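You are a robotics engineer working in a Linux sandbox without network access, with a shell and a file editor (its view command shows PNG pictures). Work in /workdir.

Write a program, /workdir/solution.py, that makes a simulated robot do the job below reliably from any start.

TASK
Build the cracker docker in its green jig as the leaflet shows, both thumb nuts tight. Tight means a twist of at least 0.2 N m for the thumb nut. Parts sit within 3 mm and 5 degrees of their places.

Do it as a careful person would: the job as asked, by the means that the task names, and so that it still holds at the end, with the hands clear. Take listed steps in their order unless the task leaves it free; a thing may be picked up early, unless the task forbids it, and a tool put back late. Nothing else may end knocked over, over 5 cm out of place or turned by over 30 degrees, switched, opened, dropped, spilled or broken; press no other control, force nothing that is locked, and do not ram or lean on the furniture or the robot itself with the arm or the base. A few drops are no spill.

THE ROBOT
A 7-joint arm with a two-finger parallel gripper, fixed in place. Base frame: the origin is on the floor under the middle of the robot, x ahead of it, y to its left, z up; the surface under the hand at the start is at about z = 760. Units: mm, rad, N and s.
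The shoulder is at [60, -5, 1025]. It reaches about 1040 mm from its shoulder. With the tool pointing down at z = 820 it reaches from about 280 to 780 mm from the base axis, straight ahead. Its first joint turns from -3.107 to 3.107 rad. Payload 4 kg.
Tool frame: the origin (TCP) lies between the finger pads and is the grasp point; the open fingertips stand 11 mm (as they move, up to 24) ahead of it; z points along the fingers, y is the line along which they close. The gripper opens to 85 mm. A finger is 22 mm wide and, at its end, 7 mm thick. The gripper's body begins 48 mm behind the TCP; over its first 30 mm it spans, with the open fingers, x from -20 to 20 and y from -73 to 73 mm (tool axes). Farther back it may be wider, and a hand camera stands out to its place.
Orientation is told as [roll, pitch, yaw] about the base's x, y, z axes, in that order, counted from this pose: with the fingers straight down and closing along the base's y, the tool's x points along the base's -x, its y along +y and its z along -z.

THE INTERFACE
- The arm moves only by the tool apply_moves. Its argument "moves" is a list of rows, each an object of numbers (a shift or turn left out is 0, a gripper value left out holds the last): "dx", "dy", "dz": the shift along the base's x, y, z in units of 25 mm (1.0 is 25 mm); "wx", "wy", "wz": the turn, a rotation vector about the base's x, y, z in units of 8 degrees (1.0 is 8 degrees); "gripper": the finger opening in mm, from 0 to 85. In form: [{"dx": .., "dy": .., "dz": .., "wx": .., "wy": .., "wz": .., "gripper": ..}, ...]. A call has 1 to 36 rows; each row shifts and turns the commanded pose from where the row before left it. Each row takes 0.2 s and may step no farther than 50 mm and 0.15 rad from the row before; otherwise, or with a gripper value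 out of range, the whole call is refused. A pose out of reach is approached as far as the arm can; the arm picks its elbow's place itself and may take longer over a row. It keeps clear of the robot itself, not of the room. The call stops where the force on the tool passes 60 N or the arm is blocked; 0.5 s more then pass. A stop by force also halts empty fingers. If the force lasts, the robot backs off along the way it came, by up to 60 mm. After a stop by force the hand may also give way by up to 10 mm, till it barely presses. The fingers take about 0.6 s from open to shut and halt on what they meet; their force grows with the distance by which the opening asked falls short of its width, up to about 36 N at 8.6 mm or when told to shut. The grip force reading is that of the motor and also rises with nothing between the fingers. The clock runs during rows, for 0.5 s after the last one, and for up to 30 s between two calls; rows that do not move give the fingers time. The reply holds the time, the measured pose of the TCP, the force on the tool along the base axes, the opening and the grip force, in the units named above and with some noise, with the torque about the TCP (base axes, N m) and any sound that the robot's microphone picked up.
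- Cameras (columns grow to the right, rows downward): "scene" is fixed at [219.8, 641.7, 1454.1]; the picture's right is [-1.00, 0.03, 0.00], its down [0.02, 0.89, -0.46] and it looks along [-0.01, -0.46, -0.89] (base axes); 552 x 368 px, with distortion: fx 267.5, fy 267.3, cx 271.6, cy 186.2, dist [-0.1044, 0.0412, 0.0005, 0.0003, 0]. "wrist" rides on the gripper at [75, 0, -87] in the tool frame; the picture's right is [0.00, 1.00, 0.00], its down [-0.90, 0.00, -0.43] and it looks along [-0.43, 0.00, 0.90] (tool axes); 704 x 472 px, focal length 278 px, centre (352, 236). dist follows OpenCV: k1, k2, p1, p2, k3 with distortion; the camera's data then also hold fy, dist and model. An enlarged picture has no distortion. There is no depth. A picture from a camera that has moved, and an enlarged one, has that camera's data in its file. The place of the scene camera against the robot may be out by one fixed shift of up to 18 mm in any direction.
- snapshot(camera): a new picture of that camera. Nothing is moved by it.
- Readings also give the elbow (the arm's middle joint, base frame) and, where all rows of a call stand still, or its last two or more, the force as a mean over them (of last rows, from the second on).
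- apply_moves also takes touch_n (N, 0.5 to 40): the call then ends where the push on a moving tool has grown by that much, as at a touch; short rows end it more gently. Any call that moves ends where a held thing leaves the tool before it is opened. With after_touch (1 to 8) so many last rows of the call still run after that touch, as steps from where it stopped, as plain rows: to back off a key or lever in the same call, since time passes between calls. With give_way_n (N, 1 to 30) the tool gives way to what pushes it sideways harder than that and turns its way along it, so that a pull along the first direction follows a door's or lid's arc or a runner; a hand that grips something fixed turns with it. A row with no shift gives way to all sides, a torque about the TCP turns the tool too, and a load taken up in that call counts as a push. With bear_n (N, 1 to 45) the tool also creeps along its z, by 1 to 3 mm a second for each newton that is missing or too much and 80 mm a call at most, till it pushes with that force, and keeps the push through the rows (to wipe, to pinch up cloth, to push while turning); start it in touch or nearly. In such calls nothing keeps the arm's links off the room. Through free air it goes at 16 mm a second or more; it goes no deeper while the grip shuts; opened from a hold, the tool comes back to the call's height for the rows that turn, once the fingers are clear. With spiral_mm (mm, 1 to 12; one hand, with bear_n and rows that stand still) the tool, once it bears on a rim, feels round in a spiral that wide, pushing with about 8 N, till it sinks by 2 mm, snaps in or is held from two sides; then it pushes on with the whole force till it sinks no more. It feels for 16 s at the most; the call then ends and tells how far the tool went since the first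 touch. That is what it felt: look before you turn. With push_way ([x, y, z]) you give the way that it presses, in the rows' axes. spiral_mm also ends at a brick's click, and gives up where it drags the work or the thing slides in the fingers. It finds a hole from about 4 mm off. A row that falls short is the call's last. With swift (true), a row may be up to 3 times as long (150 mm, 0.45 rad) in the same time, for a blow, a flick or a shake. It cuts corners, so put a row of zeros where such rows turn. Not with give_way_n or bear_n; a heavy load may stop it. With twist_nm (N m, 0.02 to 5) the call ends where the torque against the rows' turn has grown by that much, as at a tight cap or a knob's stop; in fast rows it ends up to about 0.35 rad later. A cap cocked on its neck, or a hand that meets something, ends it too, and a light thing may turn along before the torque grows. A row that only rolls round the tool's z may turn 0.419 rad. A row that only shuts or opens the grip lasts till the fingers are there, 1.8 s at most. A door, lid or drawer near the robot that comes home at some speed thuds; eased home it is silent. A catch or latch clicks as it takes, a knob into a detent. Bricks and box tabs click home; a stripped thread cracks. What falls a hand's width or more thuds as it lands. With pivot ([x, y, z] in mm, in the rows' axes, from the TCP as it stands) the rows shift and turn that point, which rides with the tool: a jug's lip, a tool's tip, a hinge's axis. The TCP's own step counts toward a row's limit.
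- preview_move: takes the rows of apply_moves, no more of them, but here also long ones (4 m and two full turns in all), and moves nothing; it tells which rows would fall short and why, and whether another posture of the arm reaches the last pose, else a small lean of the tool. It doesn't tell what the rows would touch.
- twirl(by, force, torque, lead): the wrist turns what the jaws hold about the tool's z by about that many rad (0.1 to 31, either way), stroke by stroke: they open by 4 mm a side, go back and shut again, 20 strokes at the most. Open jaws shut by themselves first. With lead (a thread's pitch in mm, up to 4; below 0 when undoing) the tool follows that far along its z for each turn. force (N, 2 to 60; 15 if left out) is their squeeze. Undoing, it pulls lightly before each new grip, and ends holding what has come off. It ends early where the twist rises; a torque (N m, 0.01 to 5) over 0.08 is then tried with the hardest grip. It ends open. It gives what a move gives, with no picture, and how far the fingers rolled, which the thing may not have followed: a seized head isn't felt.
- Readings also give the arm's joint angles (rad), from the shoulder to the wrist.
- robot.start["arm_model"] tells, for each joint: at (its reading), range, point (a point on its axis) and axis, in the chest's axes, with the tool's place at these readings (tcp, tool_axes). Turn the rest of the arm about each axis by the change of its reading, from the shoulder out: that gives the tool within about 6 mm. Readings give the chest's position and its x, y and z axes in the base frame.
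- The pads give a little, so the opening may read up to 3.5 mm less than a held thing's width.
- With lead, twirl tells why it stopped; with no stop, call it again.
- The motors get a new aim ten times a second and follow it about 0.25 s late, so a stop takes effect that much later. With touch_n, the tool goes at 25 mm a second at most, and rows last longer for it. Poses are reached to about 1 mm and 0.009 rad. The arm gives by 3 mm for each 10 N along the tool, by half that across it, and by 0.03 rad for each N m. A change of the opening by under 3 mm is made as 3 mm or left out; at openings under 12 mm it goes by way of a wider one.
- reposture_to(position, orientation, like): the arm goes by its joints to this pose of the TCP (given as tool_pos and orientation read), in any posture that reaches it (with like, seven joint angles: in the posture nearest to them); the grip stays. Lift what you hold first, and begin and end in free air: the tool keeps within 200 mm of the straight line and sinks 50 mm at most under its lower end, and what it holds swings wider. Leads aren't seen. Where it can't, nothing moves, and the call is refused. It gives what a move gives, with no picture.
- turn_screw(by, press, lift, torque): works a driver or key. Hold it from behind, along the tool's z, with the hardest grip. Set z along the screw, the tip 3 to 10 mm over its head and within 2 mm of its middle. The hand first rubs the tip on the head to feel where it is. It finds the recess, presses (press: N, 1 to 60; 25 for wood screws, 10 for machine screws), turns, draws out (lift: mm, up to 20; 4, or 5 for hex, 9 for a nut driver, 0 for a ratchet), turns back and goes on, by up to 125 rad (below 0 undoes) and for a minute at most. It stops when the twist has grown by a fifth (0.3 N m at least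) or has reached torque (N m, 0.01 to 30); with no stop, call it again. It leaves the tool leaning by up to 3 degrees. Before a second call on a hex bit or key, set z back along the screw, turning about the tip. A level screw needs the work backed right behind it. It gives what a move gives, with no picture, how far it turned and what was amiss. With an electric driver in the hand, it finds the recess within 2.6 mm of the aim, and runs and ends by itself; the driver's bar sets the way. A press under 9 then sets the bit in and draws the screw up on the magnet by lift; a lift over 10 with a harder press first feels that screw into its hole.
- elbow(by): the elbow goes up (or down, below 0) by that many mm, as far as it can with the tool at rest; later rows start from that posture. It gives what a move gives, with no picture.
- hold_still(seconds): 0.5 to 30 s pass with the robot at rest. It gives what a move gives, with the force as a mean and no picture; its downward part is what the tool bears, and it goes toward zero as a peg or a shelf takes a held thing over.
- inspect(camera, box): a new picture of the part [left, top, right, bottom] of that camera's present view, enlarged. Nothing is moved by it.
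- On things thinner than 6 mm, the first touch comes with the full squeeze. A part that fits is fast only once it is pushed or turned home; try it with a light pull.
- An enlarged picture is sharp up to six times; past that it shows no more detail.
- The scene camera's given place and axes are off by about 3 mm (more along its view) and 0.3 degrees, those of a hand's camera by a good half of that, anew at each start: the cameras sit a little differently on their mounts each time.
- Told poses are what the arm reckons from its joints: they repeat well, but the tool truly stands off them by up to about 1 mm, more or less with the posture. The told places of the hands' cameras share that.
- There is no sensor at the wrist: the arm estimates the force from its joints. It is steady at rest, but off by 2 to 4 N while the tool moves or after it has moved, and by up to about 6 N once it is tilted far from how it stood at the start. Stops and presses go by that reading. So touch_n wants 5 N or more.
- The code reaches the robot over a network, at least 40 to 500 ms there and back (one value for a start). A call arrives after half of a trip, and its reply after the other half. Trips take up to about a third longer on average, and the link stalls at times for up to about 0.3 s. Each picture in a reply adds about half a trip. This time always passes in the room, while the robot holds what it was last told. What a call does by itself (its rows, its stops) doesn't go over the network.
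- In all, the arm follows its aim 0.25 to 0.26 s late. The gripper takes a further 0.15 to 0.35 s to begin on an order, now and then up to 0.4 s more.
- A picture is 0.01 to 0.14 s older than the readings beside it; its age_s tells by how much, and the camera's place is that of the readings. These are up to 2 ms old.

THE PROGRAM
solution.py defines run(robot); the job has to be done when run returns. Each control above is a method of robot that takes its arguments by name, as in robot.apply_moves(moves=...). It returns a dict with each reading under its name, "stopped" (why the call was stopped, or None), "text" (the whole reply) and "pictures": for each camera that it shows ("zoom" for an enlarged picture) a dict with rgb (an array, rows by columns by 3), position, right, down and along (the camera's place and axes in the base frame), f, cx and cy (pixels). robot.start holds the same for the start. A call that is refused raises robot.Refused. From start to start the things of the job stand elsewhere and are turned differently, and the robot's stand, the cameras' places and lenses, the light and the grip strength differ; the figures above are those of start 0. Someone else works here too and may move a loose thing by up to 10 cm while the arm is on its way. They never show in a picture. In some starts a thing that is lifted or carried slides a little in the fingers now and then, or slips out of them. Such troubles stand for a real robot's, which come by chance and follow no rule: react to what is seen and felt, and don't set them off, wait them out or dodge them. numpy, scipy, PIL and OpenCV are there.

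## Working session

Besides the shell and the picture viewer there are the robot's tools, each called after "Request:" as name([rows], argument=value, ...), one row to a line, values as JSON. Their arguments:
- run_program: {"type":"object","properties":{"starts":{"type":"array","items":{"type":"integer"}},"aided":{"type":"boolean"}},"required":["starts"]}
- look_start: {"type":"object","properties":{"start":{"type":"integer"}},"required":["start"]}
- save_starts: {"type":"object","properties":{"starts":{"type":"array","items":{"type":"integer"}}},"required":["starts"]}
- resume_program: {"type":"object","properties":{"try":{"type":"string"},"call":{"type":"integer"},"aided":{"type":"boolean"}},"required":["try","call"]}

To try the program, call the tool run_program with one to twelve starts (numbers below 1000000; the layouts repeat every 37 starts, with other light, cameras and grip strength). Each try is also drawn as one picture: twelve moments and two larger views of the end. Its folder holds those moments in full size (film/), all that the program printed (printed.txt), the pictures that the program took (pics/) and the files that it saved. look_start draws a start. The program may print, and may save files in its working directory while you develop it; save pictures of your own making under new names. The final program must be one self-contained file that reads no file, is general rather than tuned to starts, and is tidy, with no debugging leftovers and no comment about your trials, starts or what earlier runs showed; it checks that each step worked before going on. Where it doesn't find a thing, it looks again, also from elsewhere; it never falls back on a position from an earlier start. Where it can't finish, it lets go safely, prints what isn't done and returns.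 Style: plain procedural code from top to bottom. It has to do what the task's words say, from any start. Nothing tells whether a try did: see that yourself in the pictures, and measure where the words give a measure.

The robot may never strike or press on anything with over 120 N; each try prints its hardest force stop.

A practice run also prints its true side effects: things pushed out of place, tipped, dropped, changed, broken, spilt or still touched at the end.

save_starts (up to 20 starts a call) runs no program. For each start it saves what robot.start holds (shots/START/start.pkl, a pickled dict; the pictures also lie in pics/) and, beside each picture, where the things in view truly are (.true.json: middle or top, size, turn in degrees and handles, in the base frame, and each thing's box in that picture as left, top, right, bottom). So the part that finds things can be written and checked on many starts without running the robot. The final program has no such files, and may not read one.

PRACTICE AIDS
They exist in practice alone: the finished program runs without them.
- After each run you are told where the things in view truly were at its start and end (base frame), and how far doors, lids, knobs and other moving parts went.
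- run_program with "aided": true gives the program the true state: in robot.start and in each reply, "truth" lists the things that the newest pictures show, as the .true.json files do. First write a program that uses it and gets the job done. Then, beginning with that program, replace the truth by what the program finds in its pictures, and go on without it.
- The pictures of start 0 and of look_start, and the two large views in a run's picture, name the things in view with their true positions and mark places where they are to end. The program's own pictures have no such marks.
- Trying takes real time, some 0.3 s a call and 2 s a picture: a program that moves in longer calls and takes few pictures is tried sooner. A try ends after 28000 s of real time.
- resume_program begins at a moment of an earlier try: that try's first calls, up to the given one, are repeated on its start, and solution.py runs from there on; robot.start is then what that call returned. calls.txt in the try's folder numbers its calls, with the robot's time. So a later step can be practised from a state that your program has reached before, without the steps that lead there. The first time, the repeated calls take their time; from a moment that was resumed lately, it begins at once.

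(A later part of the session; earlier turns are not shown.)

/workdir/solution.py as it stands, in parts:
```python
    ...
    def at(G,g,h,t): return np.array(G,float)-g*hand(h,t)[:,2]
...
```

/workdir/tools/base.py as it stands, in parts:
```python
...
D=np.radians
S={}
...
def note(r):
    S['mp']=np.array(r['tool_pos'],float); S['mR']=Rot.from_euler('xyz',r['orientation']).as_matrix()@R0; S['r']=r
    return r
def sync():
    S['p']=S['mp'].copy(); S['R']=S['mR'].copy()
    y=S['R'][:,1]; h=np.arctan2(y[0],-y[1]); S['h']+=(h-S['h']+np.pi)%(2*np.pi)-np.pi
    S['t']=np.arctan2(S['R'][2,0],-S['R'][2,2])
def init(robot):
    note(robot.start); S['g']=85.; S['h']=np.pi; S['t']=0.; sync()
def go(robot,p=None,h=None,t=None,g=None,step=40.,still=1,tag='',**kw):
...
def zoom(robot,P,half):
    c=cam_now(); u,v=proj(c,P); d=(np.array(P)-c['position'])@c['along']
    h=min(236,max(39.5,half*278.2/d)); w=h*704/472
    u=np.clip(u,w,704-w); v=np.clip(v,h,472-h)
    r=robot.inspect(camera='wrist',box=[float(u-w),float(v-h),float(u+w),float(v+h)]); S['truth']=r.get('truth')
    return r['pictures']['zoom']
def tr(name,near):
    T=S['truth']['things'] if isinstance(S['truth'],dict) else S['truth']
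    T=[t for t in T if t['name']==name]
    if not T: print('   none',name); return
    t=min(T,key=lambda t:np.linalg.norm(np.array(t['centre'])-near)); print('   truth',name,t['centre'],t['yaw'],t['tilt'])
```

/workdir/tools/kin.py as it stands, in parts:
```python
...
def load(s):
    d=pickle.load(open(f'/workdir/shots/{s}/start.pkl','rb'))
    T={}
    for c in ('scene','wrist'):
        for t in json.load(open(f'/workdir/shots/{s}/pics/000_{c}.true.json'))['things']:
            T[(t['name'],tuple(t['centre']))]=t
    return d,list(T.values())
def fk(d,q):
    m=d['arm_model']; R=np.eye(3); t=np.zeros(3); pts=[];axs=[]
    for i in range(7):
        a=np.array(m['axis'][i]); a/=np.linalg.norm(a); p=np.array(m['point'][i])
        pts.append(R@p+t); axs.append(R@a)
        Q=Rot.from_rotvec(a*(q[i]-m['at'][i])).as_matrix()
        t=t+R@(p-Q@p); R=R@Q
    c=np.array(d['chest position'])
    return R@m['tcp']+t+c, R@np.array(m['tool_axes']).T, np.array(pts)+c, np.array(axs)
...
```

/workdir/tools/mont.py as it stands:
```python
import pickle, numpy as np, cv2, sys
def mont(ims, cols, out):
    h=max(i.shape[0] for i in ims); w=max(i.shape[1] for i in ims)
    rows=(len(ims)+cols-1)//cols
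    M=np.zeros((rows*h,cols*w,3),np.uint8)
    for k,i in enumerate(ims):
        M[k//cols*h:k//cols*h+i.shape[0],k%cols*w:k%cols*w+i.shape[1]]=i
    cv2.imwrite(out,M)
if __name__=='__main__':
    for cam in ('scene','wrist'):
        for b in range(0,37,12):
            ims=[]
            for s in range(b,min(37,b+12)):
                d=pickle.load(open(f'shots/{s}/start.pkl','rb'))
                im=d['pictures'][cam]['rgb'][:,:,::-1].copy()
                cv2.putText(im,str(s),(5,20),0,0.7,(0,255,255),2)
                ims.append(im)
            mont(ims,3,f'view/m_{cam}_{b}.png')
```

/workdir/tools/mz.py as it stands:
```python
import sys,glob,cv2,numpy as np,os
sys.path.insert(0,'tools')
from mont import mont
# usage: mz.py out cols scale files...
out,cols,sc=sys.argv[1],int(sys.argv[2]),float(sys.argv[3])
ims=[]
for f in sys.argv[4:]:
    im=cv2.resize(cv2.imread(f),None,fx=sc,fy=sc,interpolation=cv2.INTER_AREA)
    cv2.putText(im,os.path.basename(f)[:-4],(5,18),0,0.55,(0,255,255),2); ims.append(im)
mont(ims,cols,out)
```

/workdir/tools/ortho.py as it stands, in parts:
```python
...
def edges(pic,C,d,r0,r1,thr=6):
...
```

```bash
cd /workdir; head -75 runs/011_start0/printed.txt | sed 's/stopped in row/STOP row/; s/: the force on the tool changed.*//' | grep -v "^[0-9.]*  \[" | cut -c1-220;  F=($(ls runs/011_start0/pics/*zoom.png)); echo ${#F[@]}; python3 tools/mz.py view/a.png 6 0.46 ${F[@]:6:42}
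```

```text
121.4 pin drum [139.4 555.4 788.3] 45 30 err [ 0.1 -0.2 -0.7] F [3.3, 2.8, 0.5] op 64.5 0.1  
123.2 shut [139.4 555.4 788.3] 45 30 err [-0.3 -0.1 -0.3] F [2.2, 1.4, 0.4] op 48.7 36.2  
136.5 in [439.4 404.3 844.3] -10 30 err [-0.7 -0.4 -0.6] F [-0.4, -0.1, 2.4] op 48.7 35.8  
   truth pin drum [446.0, 404.0, 830.0] -100.0 0
148.4 fluted wheel [213.4 629.4 789.3] 45 30 err [-0.4 -0.3 -1.2] F [1.2, 1.6, 0.6] op 68.0 0.0  
150.5 shut [213.4 629.4 789.3] 45 30 err [-0.4 -0.2 -0.9] F [1.3, 1.7, 0.5] op 54.0 35.7  
160.6 in [440.7 405.6 856.3] -10 30 err [-0.7  0.4 69.8] F [1.5, 1.2, 1.0] op 54.0 36.0 STOP row 8
171.3 SPIRAL [437.7, 404.2, 855.3] [2.7, 1.8, 0.2] STOP row 3: it sank and bears again, or is held from two sides; the commanded pose is now the measured one []
172.3 in2 [437.7 404.2 856.3] -11 30 err [ 0.1 -0.1 -0.5] F [2.1, 1.5, -0.2] op 54.0 35.6  
   truth fluted wheel [444.0, 404.0, 844.0] -100.0 0
183.9 pin drum [271.4 570.4 788.3] 45 30 err [-0.5  0.3 -0.7] F [2.4, 1.6, 2.2] op 64.5 0.1  
186.0 shut [271.4 570.4 788.3] 45 30 err [-0.5 -0.  -0.3] F [1.8, 1.6, 1.2] op 48.7 35.7  
195.6 in [439.4 404.3 874.3] -10 30 err [ 0.5  0.9 60.4] F [1.7, 1.9, 0.4] op 48.7 35.9 STOP row 7
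204.9 SPIRAL [437.3, 403.8, 873.4] [3.0, 2.3, 2.5] STOP row 3: it sank and bears again, or is held from two sides; the commanded pose is now the measured one []
205.9 in2 [437.3 403.8 874.3] -10 30 err [ 0.   0.  -0.3] F [3.1, 2.4, 1.2] op 48.7 36.3  
   truth pin drum [444.0, 404.0, 859.0] -100.0 0
217.4 fluted wheel [573.4 219.4 789.3] 45 30 err [-0.1  0.4 -0.5] F [1.0, 0.8, -1.1] op 67.6 0.1  
219.0 shut [573.4 219.4 789.3] 45 30 err [-0.   0.3 -0.2] F [1.1, 0.9, -1.1] op 54.0 36.0  
231.5 in [439.4 404.3 886.3] -10 30 err [ 0.6 -0.9 -0.6] F [2.4, 2.3, 2.6] op 54.0 36.2  
   truth fluted wheel [445.0, 404.0, 874.0] -100.0 0
243.3 pin drum [155.4 687.4 788.3] 45 30 err [ 1.3 -0.8 -1.2] F [0.5, 0.9, -1.8] op 64.5 0.1  
245.1 shut [155.4 687.4 788.3] 45 30 err [ 1.3 -0.8 -0.8] F [1.0, 1.2, -2.4] op 48.7 35.5  
257.0 in [439.4 404.3 904.3] -10 30 err [ 0.2 -0.7 -0.9] F [-0.1, 2.7, -1.2] op 48.7 36.0  
   truth pin drum [446.0, 404.0, 889.0] -100.0 0
269.5 guide wheel [ 82.4 613.4 789.3] 45 30 err [ 1.3 -0.8 -1.7] F [1.9, 2.7, -2.3] op 69.5 0.1  
271.1 shut [ 82.4 613.4 789.3] 45 30 err [ 1.3 -0.8 -1.3] F [2.0, 2.7, -2.5] op 56.1 36.1  
281.8 in [439.4 404.3 916.3] -10 30 err [ 1.6 -0.1  9.5] F [0.7, 1.6, -0.2] op 56.1 36.1 STOP row 8
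288.5 SPIRAL [438.3, 404.2, 913.5] [3.0, 0.0, 1.0] STOP row 3: it sank and bears again, or is held from two sides; the commanded pose is now the measured one []
289.5 in2 [438.3 404.2 916.3] -10 30 err [ 0.   0.3 -0.2] F [2.2, 0.2, 0.3] op 56.1 36.1  
   truth guide wheel [445.0, 404.0, 904.0] -101.0 0
300.3 spacer sleeve down [514. 175. 818.] -45 0 err [ 0.   0.2 -0.4] F [-1.7, 1.2, 0.8] op 40.3 0.1  
302.1 shut [514. 175. 818.] -45 0 err [0.1 0.2 0. ] F [-1.8, 1.1, 1.4] op 20.8 36.0  
   truth spacer sleeve [490.0, 363.0, 955.0] -45.0 1
311.7 in [489.5 362.1 884. ] -45 0 err [ 0.1  0.4 80.8] F [-0.3, 1.4, 0.7] op 20.8 36.1 STOP row 6
324.2 SPIRAL [486.5, 361.7, 884.8] [-1.1, 2.2, -0.7] None []
325.2 in2 [486.5 361.7 884. ] -45 1 err [ 0.  -0.2  0.4] F [0.0, 1.3, -1.2] op 20.8 35.9  
   truth spacer sleeve [488.0, 362.0, 855.0] -45.0 1
   truth spacer sleeve [488.0, 361.0, 805.0] -45.0 0
336.4 docker handle down [645.2 156.8 803. ] -45 0 err [-0.6  0.1 -1.1] F [-0.2, 0.2, -2.7] op 46.0 0.1  
338.2 shut [645.2 156.8 803. ] -45 0 err [-0.7  0.3 -0.1] F [-1.3, 0.2, -2.3] op 30.0 35.9  
   truth docker handle [527.0, 322.0, 945.0] -45.0 0
348.0 in [489.5 359.5 879. ] -45 0 err [-1.   0.8 69.4] F [-0.5, 2.4, -0.5] op 30.0 36.0 STOP row 7
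369.9 SPIRAL [486.4, 359.9, 876.6] [1.9, 1.1, 7.4] None []
370.9 in2 [486.4 359.9 879. ] -45 0 err [-0.5 -0.4 -2.5] F [-0.1, 3.5, 4.2] op 30.0 35.3  
   truth docker handle [524.0, 323.0, 853.0] -45.0 0
   truth docker handle [524.0, 323.0, 843.0] -45.0 2
381.9 spacer sleeve [560. 129. 818.] -45 0 err [-0.3  0.  -0.4] F [1.0, 0.1, 0.7] op 39.3 0.1  
383.5 shut [560. 129. 818.] -45 0 err [-0.3  0.1 -0.1] F [1.5, 1.5, 0.1] op 20.8 35.7  
392.9 in [488.2 360.8 914. ] -45 0 err [ 0.5  0.2 50.6] F [1.0, 1.8, 1.8] op 20.8 36.1 STOP row 6
402.1 SPIRAL [485.6, 360.0, 914.1] [0.6, 2.4, 0.0] STOP row 3: it sank and bears again, or is held from two sides; the commanded pose is now the measured one []
403.1 in2 [485.6 360.  914. ] -45 1 err [0.  0.4 0.5] F [0.8, 2.8, 0.4] op 20.8 35.8  
   truth spacer sleeve [487.0, 360.0, 886.0] -45.0 1
416.2 cheek plate down [764.2 157.8 794.9] -45 20 err [-0.1  0.  -0.1] F [-0.7, 2.4, 0.4] op 56.1 0.1  
418.0 shut [764.2 157.8 794.9] -45 20 err [-0.  -0.1  0.2] F [-0.3, 2.5, 0.2] op 38.4 35.0  
   truth cheek plate [465.0, 385.0, 933.0] -45.0 0
427.9 in [463.1 385.9 931.9] -45 20 err [ 0.2  1.2 15.3] F [-0.4, 1.4, 0.2] op 38.4 35.5 STOP row 4
434.2 SPIRAL [460.8, 385.9, 933.2] [-0.9, 1.1, 0.7] STOP row 3: it sank and bears again, or is held from two sides; the commanded pose is now the measured one []
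435.2 in2 [460.8 385.9 931.9] -45 20 err [0.  0.  1.3] F [-1.0, 1.2, 2.6] op 38.4 35.6  
   truth cheek plate [463.0, 385.0, 914.0] -45.0 0
   truth cheek plate [463.0, 385.0, 914.0] -45.0 0
446.9 thumb nut down [613.  76. 791.] -45 0 err [-0.5  0.3  0. ] F [-0.6, 3.1, -0.9] op 42.4 0.0  
448.9 shut [613.  76. 791.] -45 0 err [-0.4  0.3  0.2] F [-0.9, 3.1, 1.5] op 25.6 36.2  
   truth thumb nut [446.0, 405.0, 939.0] -45.0 2
458.6 in [445.8 403.2 949. ] -45 0 err [-0.9  0.3  2.9] F [-1.8, 1.4, 3.3] op 25.6 36.0  
   truth thumb nut [445.0, 404.0, 932.0] -45.0 0
519.9 TWIRL [444.8, 403.7, 951.1] [-0.003, 0.012, 0.607] 38.9 [0.4, 3.1, 2.3] [-0.56, 0.2, -0.05] None [] ['stopped', 'text', 't', 'tool_pos', 'orientation', 'contact_force', 'mean force', 'moment', 'opening', 'grasp_for
   truth thumb nut [445.0, 404.0, 929.0] -145.0 0
43
```

View /workdir/view/a.png

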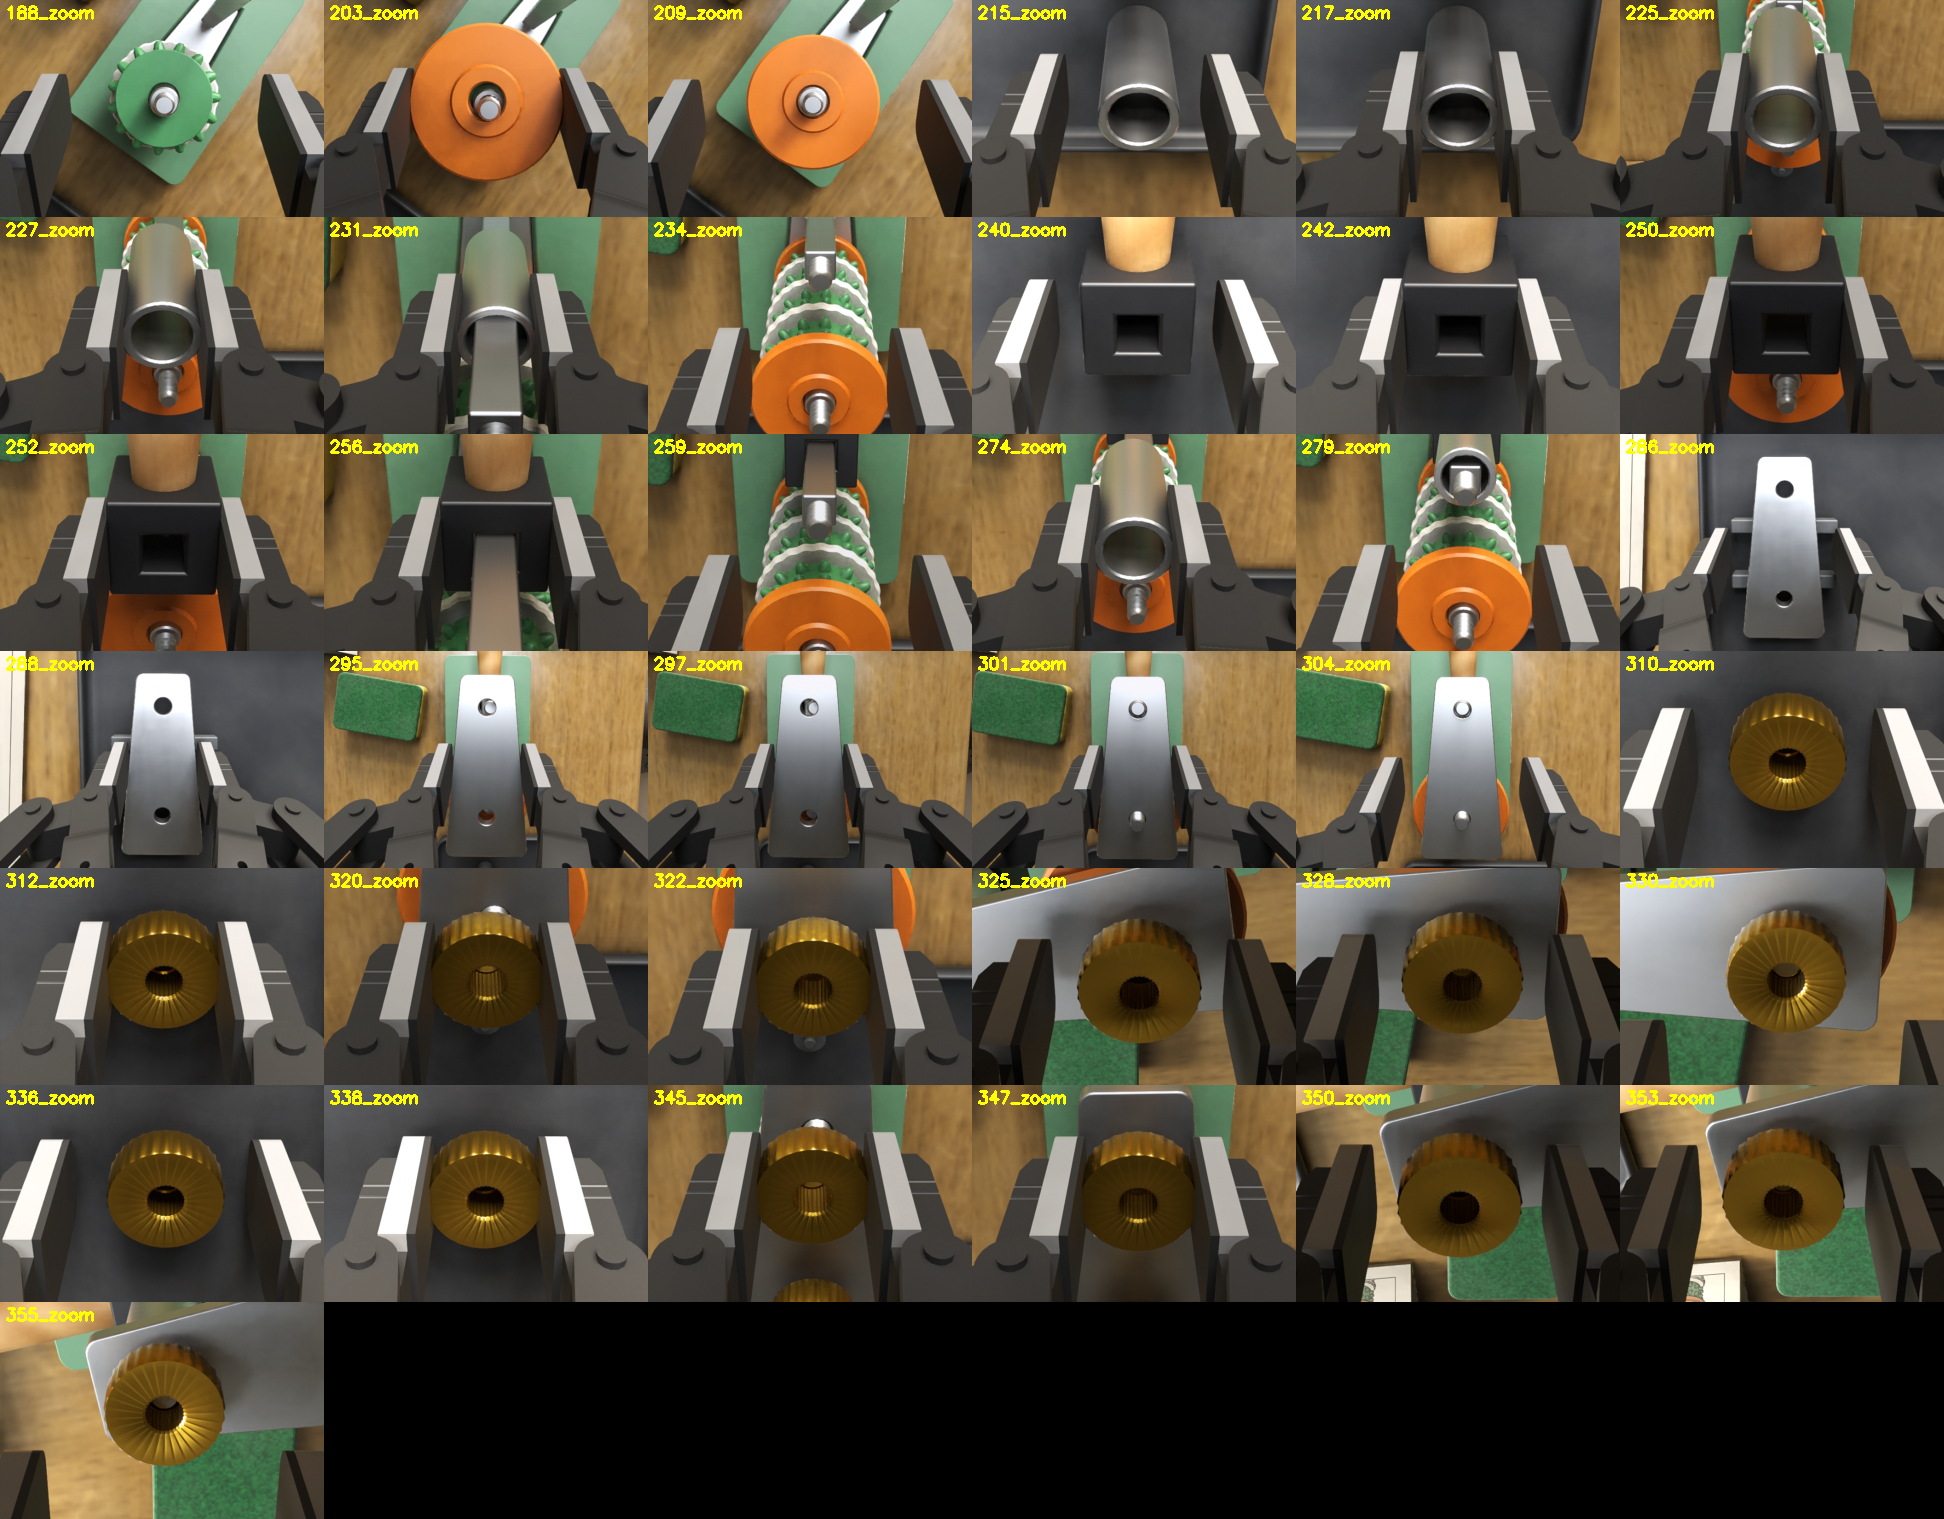

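```bash
cd /workdir; tail -9 runs/011_start0/calls.txt; cat tools/base.py > solution.py; cat >> solution.py <<'E'
def run(robot):
    init(robot); S['h']=D(-145); sync(); S['g']=39.
    u=np.array([1,-1,0])/2**.5; v=np.array([1,1,0])/2**.5; Z=np.array([0,0,1.]); J=np.array([467,382,0.])
    A=J-30*u; B=J+30*u
    def show(r): print(' | '.join(l for l in r['text'].split('\n') if not l.startswith(('chest','elbow'))))
    show(robot.start)
    for k in range(3):
        r=note(robot.twirl(by=31,force=20,torque=0.35,lead=1.25)); show(r); sync()
        zoom(robot,B+925*Z,45); tr('thumb nut',B+925*Z); tr('cheek plate',B); tr('docker handle',B); tr('docker frame',B); tr('docker jig',B)
    r=go(robot,g=0,still=2); show(r)
    r=note(robot.apply_moves(moves=[{'wz':-.25}]*15,twist_nm=.4)); show(r); sync()
    r=note(robot.hold_still(seconds=1)); show(r)
    r=go(robot,g=39,still=2); show(r)
    zoom(robot,B+925*Z,45); tr('thumb nut',B+925*Z); tr('cheek plate',B); tr('docker handle',B); tr('docker frame',B); tr('docker jig',B)
E
```

```text
303 613.0 s inspect
304 614.3 s apply_moves
305 614.4 s inspect
306 675.4 s twirl
307 675.5 s inspect
308 735.0 s twirl
309 735.4 s inspect
310 736.4 s apply_moves
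311 736.5 s inspect
```

Request:
resume_program(try="runs/011_start0", call=236, aided=true)

```text
start 0: the program ran to its end; ended at 425 s after 11 calls; force stops 0; side effects: none; picture: runs/012_start0/film.png
truly, at the start (base frame, mm): docker jig middle [467.0, 382.0, 770.0], turned -45.0 degrees; docker frame middle [653.0, 269.0, 839.0], turned -45.0 degrees; guide wheel middle [87.0, 618.0, 778.0], turned -45.0 degrees; pin drum middle [144.0, 560.0, 774.0], turned -45.0 degrees; fluted wheel middle [202.0, 502.0, 778.0], turned -45.0 degrees; pin drum middle [260.0, 444.0, 774.0], turned -45.0 degrees; fluted wheel middle [218.0, 634.0, 778.0], turned -45.0 degrees; pin drum middle [160.0, 692.0, 774.0], turned -45.0 degrees; fluted wheel middle [578.0, 224.0, 778.0], turned -45.0 degrees; pin drum middle [276.0, 575.0, 774.0], turned -45.0 degrees; guide wheel middle [334.0, 517.0, 778.0], turned -45.0 degrees; spacer sleeve middle [514.0, 175.0, 789.0], turned -45.0 degrees; spacer sleeve middle [560.0, 129.0, 789.0], turned -45.0 degrees; docker handle middle [682.0, 120.0, 779.0], turned -45.0 degrees; cheek plate middle [766.0, 156.0, 776.0], turned -45.0 degrees; thumb nut middle [613.0, 76.0, 771.0], turned -45.0 degrees
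truly, at the end (base frame, mm): docker jig middle [467.0, 382.0, 770.0], turned -45.0 degrees; docker frame middle [463.0, 384.0, 849.0], turned -45.0 degrees; guide wheel middle [445.0, 404.0, 904.0], turned -100.0 degrees; pin drum middle [445.0, 404.0, 829.0], turned -99.0 degrees; fluted wheel middle [445.0, 403.0, 814.0], turned -99.0 degrees; pin drum middle [444.0, 403.0, 800.0], turned -101.0 degrees; fluted wheel middle [445.0, 404.0, 844.0], turned -99.0 degrees; pin drum middle [445.0, 404.0, 889.0], turned -100.0 degrees; fluted wheel middle [445.0, 404.0, 874.0], turned -100.0 degrees; pin drum middle [444.0, 403.0, 859.0], turned -99.0 degrees; guide wheel middle [444.0, 403.0, 785.0], turned -101.0 degrees; spacer sleeve middle [487.0, 360.0, 805.0], turned -45.0 degrees; spacer sleeve middle [487.0, 360.0, 886.0], turned -140.0 degrees; docker handle middle [524.0, 323.0, 843.0], turned -45.0 degrees; cheek plate middle [766.0, 156.0, 776.0], turned -45.0 degrees; thumb nut middle [613.0, 76.0, 771.0], turned -45.0 degrees
 -0.154] | fingers rolled: 0.0 | strokes: 0 | stopped: the jaws are shut, and hold nothing
   truth thumb nut [613.0, 76.0, 771.0] -45.0 0
   truth cheek plate [766.0, 156.0, 776.0] -45.0 0
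   truth docker handle [524.0, 323.0, 843.0] -45.0 2
   truth docker frame [463.0, 384.0, 849.0] -45.0 0
   truth docker jig [467.0, 382.0, 770.0] -45.0 0
t: 417.0 | tool_pos: [488.1, 361.8, 962.2] | orientation: [0.002, -0.005, -2.533] | contact_force: [0.3, 2.2, -0.4] | mean force: [0.31, 2.25, -0.51] | moment: [-0.32, 0.07, 0.09] | opening: 0.0 | grasp_force: 28.8 | joint angles: [0.628, 0.67, -0.14, 1.176, 0.091, 1.306, -0.154] | fingers rolled: 0.0 | strokes: 0 | stopped: the jaws are shut, and hold nothing
   truth thumb nut [613.0, 76.0, 771.0] -45.0 0
   truth cheek plate [766.0, 156.0, 776.0] -45.0 0
   truth docker handle [524.0, 323.0, 843.0] -45.0 2
   truth docker frame [463.0, 384.0, 849.0] -45.0 0
   truth docker jig [467.0, 382.0, 770.0] -45.0 0
t: 418.3 | tool_pos: [488.1, 361.8, 962.2] | orientation: [0.002, -0.005, -2.533] | contact_force: [0.2, 2.3, -0.6] | mean force: [0.28, 2.27, -0.55] | moment: [-0.32, 0.05, 0.09] | opening: 0.0 | grasp_force: 29.1 | joint angles: [0.628, 0.67, -0.14, 1.176, 0.091, 1.306, -0.154] | joints allow a turn about the tool's z of: [3.491, -3.665]
t: 421.9 | tool_pos: [488.3, 361.7, 961.7] | orientation: [0.002, -0.005, -3.058] | contact_force: [-1.4, 1.0, -0.2] | moment: [-0.21, -0.19, 0.16] | opening: 0.0 | grasp_force: 28.8 | joint angles: [0.689, 0.665, -0.016, 1.178, 0.009, 1.304, -0.621] | joints allow a turn about the tool's z of: [2.967, -4.189]
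t: 423.5 | tool_pos: [488.4, 361.5, 961.5] | orientation: [0.002, -0.005, -3.058] | contact_force: [-1.4, 0.9, -0.2] | mean force: [-1.42, 0.92, -0.13] | moment: [-0.2, -0.2, 0.15] | opening: 0.0 | grasp_force: 28.8 | joint angles: [0.689, 0.665, -0.017, 1.178, 0.009, 1.304, -0.621]
t: 424.7 | tool_pos: [488.4, 361.5, 961.5] | orientation: [0.002, -0.005, -3.058] | contact_force: [-1.4, 1.0, -0.1] | mean force: [-1.42, 0.89, -0.13] | moment: [-0.22, -0.2, 0.15] | opening: 38.9 | grasp_force: 0.0 | joint angles: [0.689, 0.665, -0.017, 1.178, 0.009, 1.304, -0.621] | joints allow a turn about the tool's z of: [2.967, -4.189]
   truth thumb nut [613.0, 76.0, 771.0] -45.0 0
   truth cheek plate [766.0, 156.0, 776.0] -45.0 0
   truth docker handle [524.0, 323.0, 843.0] -45.0 2
   truth docker frame [463.0, 384.0, 849.0] -45.0 0
   truth docker jig [467.0, 382.0, 770.0] -45.0 0
```

Request:
resume_program(try="runs/011_start0", call=308, aided=true)

```text
start 0: the program ran to its end; ended at 830 s after 11 calls; force stops 0; side effects: none; picture: runs/013_start0/film.png
truly, at the start (base frame, mm): docker jig middle [467.0, 382.0, 770.0], turned -45.0 degrees; docker frame middle [653.0, 269.0, 839.0], turned -45.0 degrees; guide wheel middle [87.0, 618.0, 778.0], turned -45.0 degrees; pin drum middle [144.0, 560.0, 774.0], turned -45.0 degrees; fluted wheel middle [202.0, 502.0, 778.0], turned -45.0 degrees; pin drum middle [260.0, 444.0, 774.0], turned -45.0 degrees; fluted wheel middle [218.0, 634.0, 778.0], turned -45.0 degrees; pin drum middle [160.0, 692.0, 774.0], turned -45.0 degrees; fluted wheel middle [578.0, 224.0, 778.0], turned -45.0 degrees; pin drum middle [276.0, 575.0, 774.0], turned -45.0 degrees; guide wheel middle [334.0, 517.0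, 778.0], turned -45.0 degrees; spacer sleeve middle [514.0, 175.0, 789.0], turned -45.0 degrees; spacer sleeve middle [560.0, 129.0, 789.0], turned -45.0 degrees; docker handle middle [682.0, 120.0, 779.0], turned -45.0 degrees; cheek plate middle [766.0, 156.0, 776.0], turned -45.0 degrees; thumb nut middle [613.0, 76.0, 771.0], turned -45.0 degrees
truly, at the end (base frame, mm): docker jig middle [467.0, 382.0, 770.0], turned -45.0 degrees; docker frame middle [464.0, 384.0, 849.0], turned -46.0 degrees; guide wheel middle [445.0, 404.0, 904.0], turned -100.0 degrees; pin drum middle [445.0, 404.0, 829.0], turned -100.0 degrees; fluted wheel middle [446.0, 403.0, 814.0], turned -100.0 degrees; pin drum middle [445.0, 403.0, 800.0], turned -101.0 degrees; fluted wheel middle [445.0, 404.0, 844.0], turned -100.0 degrees; pin drum middle [445.0, 404.0, 889.0], turned -100.0 degrees; fluted wheel middle [445.0, 404.0, 874.0], turned -100.0 degrees; pin drum middle [445.0, 403.0, 859.0], turned -100.0 degrees; guide wheel middle [445.0, 403.0, 785.0], turned -101.0 degrees; spacer sleeve middle [487.0, 361.0, 885.0], turned -51.0 degrees; docker handle middle [524.0, 323.0, 843.0], turned -46.0 degrees; cheek plate middle [464.0, 384.0, 914.0], turned -45.0 degrees; thumb nut middle [445.0, 404.0, 926.0], turned 45.0 degrees; thumb nut middle [487.0, 361.0, 924.0], turned -74.0 degrees
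45.0, 404.0, 926.0] 45.0 0
   truth cheek plate [464.0, 384.0, 914.0] -45.0 0
   truth docker handle [524.0, 323.0, 843.0] -46.0 3
   truth docker frame [464.0, 384.0, 849.0] -46.0 0
   truth docker jig [467.0, 382.0, 770.0] -45.0 0
t: 825.0 | tool_pos: [486.6, 360.1, 945.4] | orientation: [0.007, -0.012, 2.431] | contact_force: [0.1, 1.6, 0.7] | mean force: [0.07, 1.54, 0.69] | moment: [-0.38, 0.03, 0.04] | opening: 38.9 | grasp_force: 0.0 | joint angles: [0.768, 0.674, 0.141, 1.22, -0.103, 1.264, -1.333] | fingers rolled: 0.017 | strokes: 2 | stopped: the twist at the wrist rose to the torque asked for
   truth thumb nut [487.0, 361.0, 924.0] -74.0 0
   truth cheek plate [464.0, 384.0, 914.0] -45.0 0
   truth docker handle [524.0, 323.0, 843.0] -46.0 3
   truth docker frame [464.0, 384.0, 849.0] -46.0 0
   truth docker jig [467.0, 382.0, 770.0] -45.0 0
t: 826.3 | tool_pos: [486.6, 360.2, 945.4] | orientation: [0.007, -0.012, 2.431] | contact_force: [0.0, 1.7, 0.7] | mean force: [-0.03, 1.65, 0.82] | moment: [-0.38, 0.02, 0.04] | opening: 26.0 | grasp_force: 35.6 | joint angles: [0.768, 0.674, 0.141, 1.22, -0.103, 1.264, -1.333] | joints allow a turn about the tool's z of: [2.269, -5.061]
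t: 827.2 | tool_pos: [486.6, 360.1, 945.4] | orientation: [0.002, -0.018, 2.428] | contact_force: [-0.7, 2.6, 1.5] | moment: [-0.49, -0.11, -0.02] | opening: 26.0 | grasp_force: 36.3 | joint angles: [0.764, 0.67, 0.141, 1.227, -0.108, 1.257, -1.333] | joints allow a turn about the tool's z of: [2.094, -5.061] | stopped in row 2: the torque grew by the amount asked; the commanded pose is now the measured one
t: 828.8 | tool_pos: [486.6, 360.1, 945.4] | orientation: [0.002, -0.018, 2.428] | contact_force: [-0.6, 2.9, 1.3] | mean force: [-0.5, 2.74, 1.44] | moment: [-0.48, -0.15, 0.03] | opening: 26.0 | grasp_force: 35.9 | joint angles: [0.763, 0.668, 0.14, 1.227, -0.108, 1.257, -1.333]
t: 830.1 | tool_pos: [486.6, 360.1, 945.4] | orientation: [0.002, -0.018, 2.428] | contact_force: [-0.4, 2.8, 1.4] | mean force: [-0.39, 2.85, 1.37] | moment: [-0.48, -0.07, 0.01] | opening: 38.9 | grasp_force: 0.0 | joint angles: [0.763, 0.668, 0.14, 1.227, -0.108, 1.257, -1.332] | joints allow a turn about the tool's z of: [2.094, -5.061]
   truth thumb nut [487.0, 361.0, 924.0] -74.0 0
   truth cheek plate [464.0, 384.0, 914.0] -45.0 0
   truth docker handle [524.0, 323.0, 843.0] -46.0 3
   truth docker frame [464.0, 384.0, 849.0] -46.0 0
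   truth docker jig [467.0, 382.0, 770.0] -45.0 0
```

```bash
cd /workdir; head -16 runs/013_start0/printed.txt | sed 's/joint angles[^|]*|//; s/mean force[^|]*|//'
```

```text
t: 735.0 | tool_pos: [487.2, 360.1, 946.9] | orientation: [-0.004, 0.002, 0.6] | contact_force: [-0.8, 1.5, -0.9] |  moment: [-0.16, -0.18, 0.21] | opening: 38.9 | grasp_force: 0.1 |  fingers rolled: 12.566 | strokes: 5
t: 801.6 | tool_pos: [486.5, 360.6, 945.1] | orientation: [0.009, -0.012, 2.557] | contact_force: [-2.0, 2.2, -2.2] |  moment: [-0.44, -0.36, 0.07] | opening: 38.9 | grasp_force: 0.0 |  fingers rolled: 11.362 | strokes: 6 | stopped: the twist at the wrist rose to the torque asked for
   truth thumb nut [445.0, 403.0, 926.0] 46.0 0
   truth cheek plate [464.0, 385.0, 914.0] -43.0 0
   truth docker handle [526.0, 325.0, 843.0] -44.0 3
   truth docker frame [464.0, 384.0, 849.0] -44.0 0
   truth docker jig [467.0, 382.0, 770.0] -45.0 0
t: 813.4 | tool_pos: [486.3, 360.4, 945.3] | orientation: [0.009, -0.012, 2.445] | contact_force: [0.0, 2.9, -0.9] |  moment: [-0.43, -0.04, 0.01] | opening: 38.9 | grasp_force: 0.1 |  fingers rolled: 0.035 | strokes: 2 | stopped: the twist at the wrist rose to the torque asked for
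   truth thumb nut [445.0, 404.0, 926.0] 45.0 0
   truth cheek plate [464.0, 384.0, 914.0] -45.0 0
   truth docker handle [524.0, 323.0, 843.0] -46.0 3
   truth docker frame [464.0, 384.0, 849.0] -46.0 0
   truth docker jig [467.0, 382.0, 770.0] -45.0 0
t: 825.0 | tool_pos: [486.6, 360.1, 945.4] | orientation: [0.007, -0.012, 2.431] | contact_force: [0.1, 1.6, 0.7] |  moment: [-0.38, 0.03, 0.04] | opening: 38.9 | grasp_force: 0.0 |  fingers rolled: 0.017 | strokes: 2 | stopped: the twist at the wrist rose to the torque asked for
   truth thumb nut [487.0, 361.0, 924.0] -74.0 0
   truth cheek plate [464.0, 384.0, 914.0] -45.0 0
```

```bash
mkdir -p /workdir/src; cd /workdir; cat > src/1_vision.py <<'E'
"""Builds the cracker docker in its jig, guided by the wrist camera. Units: mm, rad, N."""
import cv2
import numpy as np
from scipy.spatial.transform import Rotation

UP = np.array([0.0, 0.0, 1.0])
TABLE = 760.0


# ---------------------------------------------------------------- geometry

def level(angle):
    return np.array([np.cos(angle), np.sin(angle), 0.0])


def spin(angle):
    return Rotation.from_rotvec(angle * UP).as_matrix()


def yaw_of(axes):
    return np.arctan2(axes[1, 0], axes[0, 0])


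def lean_of(axes):
    return np.arccos(min(1.0, axes[2, 2]))


def wrap(angle):
    return (angle + np.pi) % (2 * np.pi) - np.pi


def apart(a, b):
    return np.hypot(a[0] - b[0], a[1] - b[1])


# ---------------------------------------------------------------- edge models
# A model is a table of edge points: x, y, z and the edge's direction, in the part's own axes.
# Its origin is the middle of the top face, or of the hole that takes the rod.

def ring(radius, z=0.0, x=0.0, count=None):
    a = np.linspace(0, 2 * np.pi, count or int(max(24, 2.5 * radius)), endpoint=False)
    return np.c_[x + radius * np.cos(a), radius * np.sin(a), z + 0 * a, -np.sin(a), np.cos(a), 0 * a]


def line(a, b, gap=2.5, trim=0.0):
    a, b = np.array(a, float), np.array(b, float)
    length = np.linalg.norm(b - a)
    way = (b - a) / length
    steps = np.linspace(trim, length - trim, max(3, int((length - 2 * trim) / gap) + 1))
    return np.c_[a + steps[:, None] * way, np.tile(way, (len(steps), 1))]


def trapezium(half_length, half_back, half_front, z=0.0, x=0.0, gap=2.5, trim=1.0):
    corners = [(x - half_length, -half_back, z), (x + half_length, -half_front, z),
               (x + half_length, half_front, z), (x - half_length, half_back, z)]
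    return np.vstack([line(corners[i], corners[(i + 1) % 4], gap, trim) for i in range(4)])


def mirrored(a, b, gap=2.5):
    flip = np.array([1, -1, 1])
    return np.vstack([line(a, b, gap), line(a * flip, b * flip, gap)])


CHEEK = trapezium(50, 23, 13.7, -0.4, -3, trim=4)
EDGES = {
    "jig": np.vstack([trapezium(85, 50, 50, -0.8, gap=5, trim=8), trapezium(52.6, 26, 15.8, 0, -3, trim=2)]),
    "frame": CHEEK,
    "guide wheel": np.vstack([ring(27.9, -2.8), ring(12.6, -0.4), ring(6.45, -0.7, count=36)]),
    "fluted wheel": np.vstack([ring(26.5, -3.4), ring(12.6, -0.4), ring(6.45, -0.7, count=36)]),
    "pin drum": np.vstack([ring(21.3, -0.3), ring(6.45, -0.7, count=40)]),
    "sleeve": np.vstack([ring(10.8, -0.2, count=40), ring(8.4, -0.2, count=40)]),
    "handle": np.vstack([trapezium(14.7, 14.7, 14.7, -0.2, gap=2), trapezium(6.3, 6.3, 6.3, -0.3, gap=1.2),
                         mirrored((22, 9.6, -15), (86, 14.7, -15), 4), mirrored((92, 14.9, -15), (107, 14.9, -15), 4)]),
    "cheek plate": np.vstack([CHEEK, ring(4.7, -0.3, -30), ring(4.7, -0.3, 30)]),
    "thumb nut": np.vstack([ring(12.9, -0.3, count=48), ring(4.4, -0.4, count=32)]),
    "stud": ring(3.0, count=32),
}
ROUND = ("guide wheel", "fluted wheel", "pin drum", "sleeve", "thumb nut", "stud")


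# ---------------------------------------------------------------- pictures

def project(pic, points):
    rays = np.asarray(points, float) - pic["position"]
    depth = np.maximum(rays @ pic["along"], 1.0)
    return np.stack([pic["cx"] + pic["f"] * (rays @ pic["right"]) / depth,
                     pic["cy"] + pic["f"] * (rays @ pic["down"]) / depth], -1)


def pixel_size(pic, point):
    return max(1.0, (point - pic["position"]) @ pic["along"]) / pic["f"]


def sample(image, pixels):
    pixels = np.float32(pixels) - 0.5
    return cv2.remap(image, pixels[..., 0], pixels[..., 1], cv2.INTER_LINEAR, borderMode=cv2.BORDER_REPLICATE)


def in_view(pic, pixels, margin=2):
    rows, columns = pic["rgb"].shape[:2]
    return (pixels > margin).all(-1) & (pixels < (columns - margin, rows - margin)).all(-1)


def blurred(pic, sigma):
    return cv2.GaussianBlur(np.float32(pic["rgb"]), (0, 0), sigma)


def edge_ways(pic, middle, half, cell):
    """Lays the picture on the level plane through middle; gives each cell's edge direction, doubled."""
    steps = np.arange(-half, half + 1) * cell
    grid = middle + np.stack([*np.meshgrid(steps, steps), np.zeros((len(steps),) * 2)], -1)
    pixels = project(pic, grid)
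    flat = sample(blurred(pic, max(0.5, 0.6 * cell / pixel_size(pic, middle))), pixels)
    gx, gy = (cv2.Sobel(flat, cv2.CV_32F, *way, scale=0.125) for way in ((1, 0), (0, 1)))
    xx, yy, xy = (gx * gx).mean(2), (gy * gy).mean(2), (gx * gy).mean(2)
    weight = np.float32(in_view(pic, pixels)) / (xx + yy + (1.5 + 0.02 * flat.mean(2)) ** 2)
    return cv2.merge([(xx - yy) * weight, 2 * xy * weight])


def search(pic, edges, middle, radius, cell, yaws=(0.0,), count=1):
    """Best matches of a model that lies level at middle's height: a list of (score, position, yaw)."""
    eye = pic["position"] - middle
    inner, outer = int(radius / cell) + 1, int(np.linalg.norm(edges[:, :3], axis=1).max() * 1.15 / cell) + 3
    ways = edge_ways(pic, middle, inner + outer, cell)
    scores = []
    for yaw in yaws:
        points, tangents = edges[:, :3] @ spin(yaw).T, edges[:, 3:] @ spin(yaw).T
        points = eye + (points - eye) * (eye[2] / (eye[2] - points[:, 2:]))
        cells = np.clip(np.rint(points[:, :2] / cell).astype(int) + outer, 0, 2 * outer)
        doubled = 2 * np.arctan2(tangents[:, 1], tangents[:, 0])
        stencil = np.zeros((2 * outer + 1, 2 * outer + 1, 2), np.float32)
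        np.add.at(stencil, (cells[:, 1], cells[:, 0]), -np.c_[np.cos(doubled), np.sin(doubled)] / len(edges))
        scores.append(cv2.matchTemplate(ways, cv2.GaussianBlur(stencil, (0, 0), 0.6), cv2.TM_CCORR))
    best, best_yaw = np.max(scores, 0), np.argmax(scores, 0)
    found = []
    for _ in range(count):
        row, column = np.unravel_index(best.argmax(), best.shape)
        found.append((float(best[row, column]), middle + cell * np.array([column - inner, row - inner, 0]),
                      yaws[best_yaw[row, column]]))
        cv2.circle(best, (int(column), int(row)), int(10 / cell), -1, -1)
    return found


def fit(pic, edges, position, axes, slack, start=None, span=1.5):
    """Pulls a model onto the picture's edges. slack: how far (mm, mm, mm, rad, rad, rad) it may be expected
    to lie from position and axes. Gives the share of the edges that were met, the position and the axes."""
    size = pixel_size(pic, position)
    image = blurred(pic, max(0.7, 0.1 / size))
    change = np.zeros(6) if start is None else np.r_[start - position, 0, 0, 0]
    narrow = max(0.45 / size, 1.6)
    for width in np.geomspace(max(span / size, 3), narrow * 1.3, 6):
        turned = Rotation.from_rotvec(change[3:]).as_matrix() @ axes
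        arms = edges[:, :3] @ turned.T
        points = position + change[:3] + arms
        pixels = project(pic, points)
        along = project(pic, points + 0.1 * edges[:, 3:] @ turned.T) - pixels
        normals = along[:, ::-1] * (1, -1) / (np.linalg.norm(along, axis=1, keepdims=True) + 1e-9)
        steps = np.linspace(-1.2 * width, 1.2 * width, 41)
        profiles = sample(image, pixels[:, None] + steps[:, None] * normals[:, None])
        slopes = np.sqrt((np.gradient(profiles, steps, axis=1) ** 2).mean(2))
        peaks = np.zeros_like(slopes)
        peaks[:, 1:-1] = slopes[:, 1:-1] * (slopes[:, 1:-1] >= np.maximum(slopes[:, :-2], slopes[:, 2:]))
        best = (np.sqrt(peaks) * np.exp(-0.5 * (steps / width) ** 2)).argmax(1)
        strength = peaks[np.arange(len(best)), best] / (0.8 + 0.008 * profiles.mean((1, 2)))
        sure = strength ** 2 / (1 + strength ** 2) * in_view(pic, pixels)
        shifts = np.stack([((project(pic, points + 0.1 * way) - pixels) * normals).sum(1) * 10 for way in np.eye(3)], 1)
        jacobian = np.c_[shifts, np.cross(arms, shifts)]
        stiffness = (4 * max(0.15 / size, 0.4) / np.asarray(slack, float)) ** 2
        step = np.zeros(6)
        for _ in range(4):
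            misses = steps[best] - jacobian @ step
            weights = sure / (1 + (misses / (0.4 * width)) ** 2) ** 2
            step = np.linalg.solve(jacobian.T @ (jacobian * weights[:, None]) + np.diag(stiffness),
                                   jacobian.T @ (weights * steps[best]) - stiffness * change)
        change += step
    share = float((sure * (np.abs(misses) < narrow)).mean())
    return share, position + change[:3], Rotation.from_rotvec(change[3:]).as_matrix() @ axes


def colour(pic, points):
    """The middling red, green and blue at these points."""
    return np.median(sample(pic["rgb"], project(pic, points)[None])[0], 0) + 1.0
E
cat > tools/ev0.py <<'E'
import sys,time; sys.path.insert(0,'/workdir/tools')
exec(open('/workdir/src/1_vision.py').read())
from kin import load
NAME={'docker jig':'jig','docker frame':'frame','spacer sleeve':'sleeve','docker handle':'handle'}
TOP={'jig':20,'frame':10,'guide wheel':23,'fluted wheel':23,'pin drum':24,'sleeve':54,'handle':34,'cheek plate':19,'thumb nut':19}
def truths(T):
    out=[]
    for t in T:
        k=NAME.get(t['name'],t['name']); y=np.radians(t['yaw']); p=np.array([*t['centre'][:2],TABLE+TOP[k]])
        p+=level(y)*{'frame':3,'cheek plate':3,'handle':-52}.get(k,0)
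        out.append((k,p,y))
        if k=='thumb nut' and sum(q['name']=='thumb nut' for q in T)==1 : out.append((k,p+70*level(y),y))
    return out
if __name__=='__main__':
    res={k:([],[]) for k in TOP}; t0=time.time()
    for s in range(37):
        d,T=load(s); pic=d['pictures']['wrist']; TR=truths(T)
        if s<6: print(np.round(np.diag([-1,1,-1])@(pic['position']-d['tool_pos']),1),pic['along'])
        for k in TOP:
            mid=pic['position']+np.array([100,0,0]); mid[2]=TABLE+TOP[k]
            cell=1.2 if k in ROUND else 2.0
            F=search(pic,EDGES[k],mid,350,cell,(0.,) if k in ROUND else np.radians(np.arange(0,360,5)),8)
            for sc,p,y in F:
                m=[(apart(p,q),abs(wrap(y-yy))) for kk,q,yy in TR if kk==k]
                ok=any(a<8 and (k in ROUND or b<.2) for a,b in m)
                other=[kk for kk,q,yy in TR if apart(p,q)<15]
                res[k][0 if ok else 1].append((round(sc,2),s,*other) if not ok else round(sc,2))
    print(time.time()-t0)
    for k,(a,b) in res.items(): print(k,len(a),np.percentile(a,[0,10,25,50,100]),'false',sorted(b,reverse=True)[:6],'clutter',[x for x in sorted(b,reverse=True) if len(x)==2][:3])
E
python3 tools/ev0.py
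```

```text
[ 75.   -0.3 -87.4] [ 4.273e-01 -2.000e-04 -9.041e-01]
[ 74.8  -0.3 -87.4] [ 4.312e-01  8.000e-04 -9.022e-01]
[ 75.2  -0.6 -87.2] [ 0.4305  0.0013 -0.9026]
[ 74.7  -0.1 -87.3] [ 4.304e-01 -5.000e-04 -9.026e-01]
[ 75.6   0.2 -87.5] [ 0.4319 -0.0023 -0.9019]
[ 75.1   0.1 -87.4] [ 0.4305  0.002  -0.9026]
168.8585319519043
jig 35 [0.4   0.544 0.695 0.74  0.82 ] false [(0.58, 32, 'jig'), (0.56, 26, 'jig'), (0.55, 27, 'jig'), (0.55, 25, 'jig'), (0.54, 36, 'jig'), (0.54, 22, 'jig')] clutter [(0.53, 35), (0.53, 22), (0.52, 32)]
frame 21 [0.65 0.65 0.68 0.71 0.85] false [(0.95, 7, 'cheek plate'), (0.94, 33, 'cheek plate'), (0.94, 21, 'cheek plate'), (0.94, 18, 'cheek plate'), (0.94, 15, 'cheek plate'), (0.93, 27, 'cheek plate')] clutter [(0.77, 10), (0.76, 23), (0.75, 24)]
guide wheel 35 [0.35  0.64  0.745 0.77  0.81 ] false [(0.8, 23, 'fluted wheel'), (0.79, 29, 'fluted wheel'), (0.79, 21, 'fluted wheel'), (0.78, 28, 'fluted wheel'), (0.78, 23, 'fluted wheel'), (0.78, 16, 'fluted wheel')] clutter [(0.47, 35), (0.47, 13), (0.46, 36)]
fluted wheel 62 [0.37 0.66 0.7  0.73 0.8 ] false [(0.77, 25, 'guide wheel'), (0.77, 25, 'guide wheel'), (0.76, 14, 'guide wheel'), (0.76, 3, 'guide wheel'), (0.75, 34, 'guide wheel'), (0.75, 29, 'guide wheel')] clutter [(0.48, 35), (0.48, 13), (0.47, 36)]
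pin drum 72 [0.56   0.65   0.6875 0.725  0.9   ] false [(0.62, 35, 'fluted wheel'), (0.61, 9, 'fluted wheel'), (0.6, 36, 'fluted wheel'), (0.6, 28, 'fluted wheel'), (0.59, 30, 'fluted wheel'), (0.59, 19, 'fluted wheel')] clutter [(0.53, 21), (0.5, 27), (0.49, 20)]
sleeve 48 [0.47  0.684 0.805 0.865 0.93 ] false [(0.86, 21), (0.84, 15), (0.82, 21), (0.81, 1), (0.8, 33), (0.78, 24)] clutter [(0.86, 21), (0.84, 15), (0.82, 21)]
handle 21 [0.43 0.51 0.64 0.67 0.71] false [(0.55, 35, 'handle'), (0.54, 23), (0.49, 24), (0.49, 17), (0.48, 36), (0.48, 15)] clutter [(0.54, 23), (0.49, 24), (0.49, 17)]
cheek plate 13 [0.43  0.816 0.86  0.87  0.9  ] false [(0.68, 32, 'frame'), (0.65, 33, 'frame'), (0.65, 18, 'frame'), (0.64, 21, 'frame'), (0.63, 3, 'frame'), (0.61, 24, 'frame')] clutter [(0.55, 19), (0.53, 19), (0.52, 10)]
thumb nut 32 [0.48   0.82   0.8475 0.86   0.89  ] false [(0.92, 35), (0.89, 27, 'sleeve'), (0.88, 27, 'sleeve'), (0.88, 9), (0.87, 28), (0.85, 20)] clutter [(0.92, 35), (0.88, 9), (0.87, 28)]
```

Request:
save_starts(starts=[37,1001,77777,500005])

```text
shots/37: start.pkl, pics/000_scene.true.json, pics/000_wrist.true.json
shots/1001: start.pkl, pics/000_scene.true.json, pics/000_wrist.true.json
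shots/77777: start.pkl, pics/000_scene.true.json, pics/000_wrist.true.json
shots/500005: start.pkl, pics/000_scene.true.json, pics/000_wrist.true.json
```

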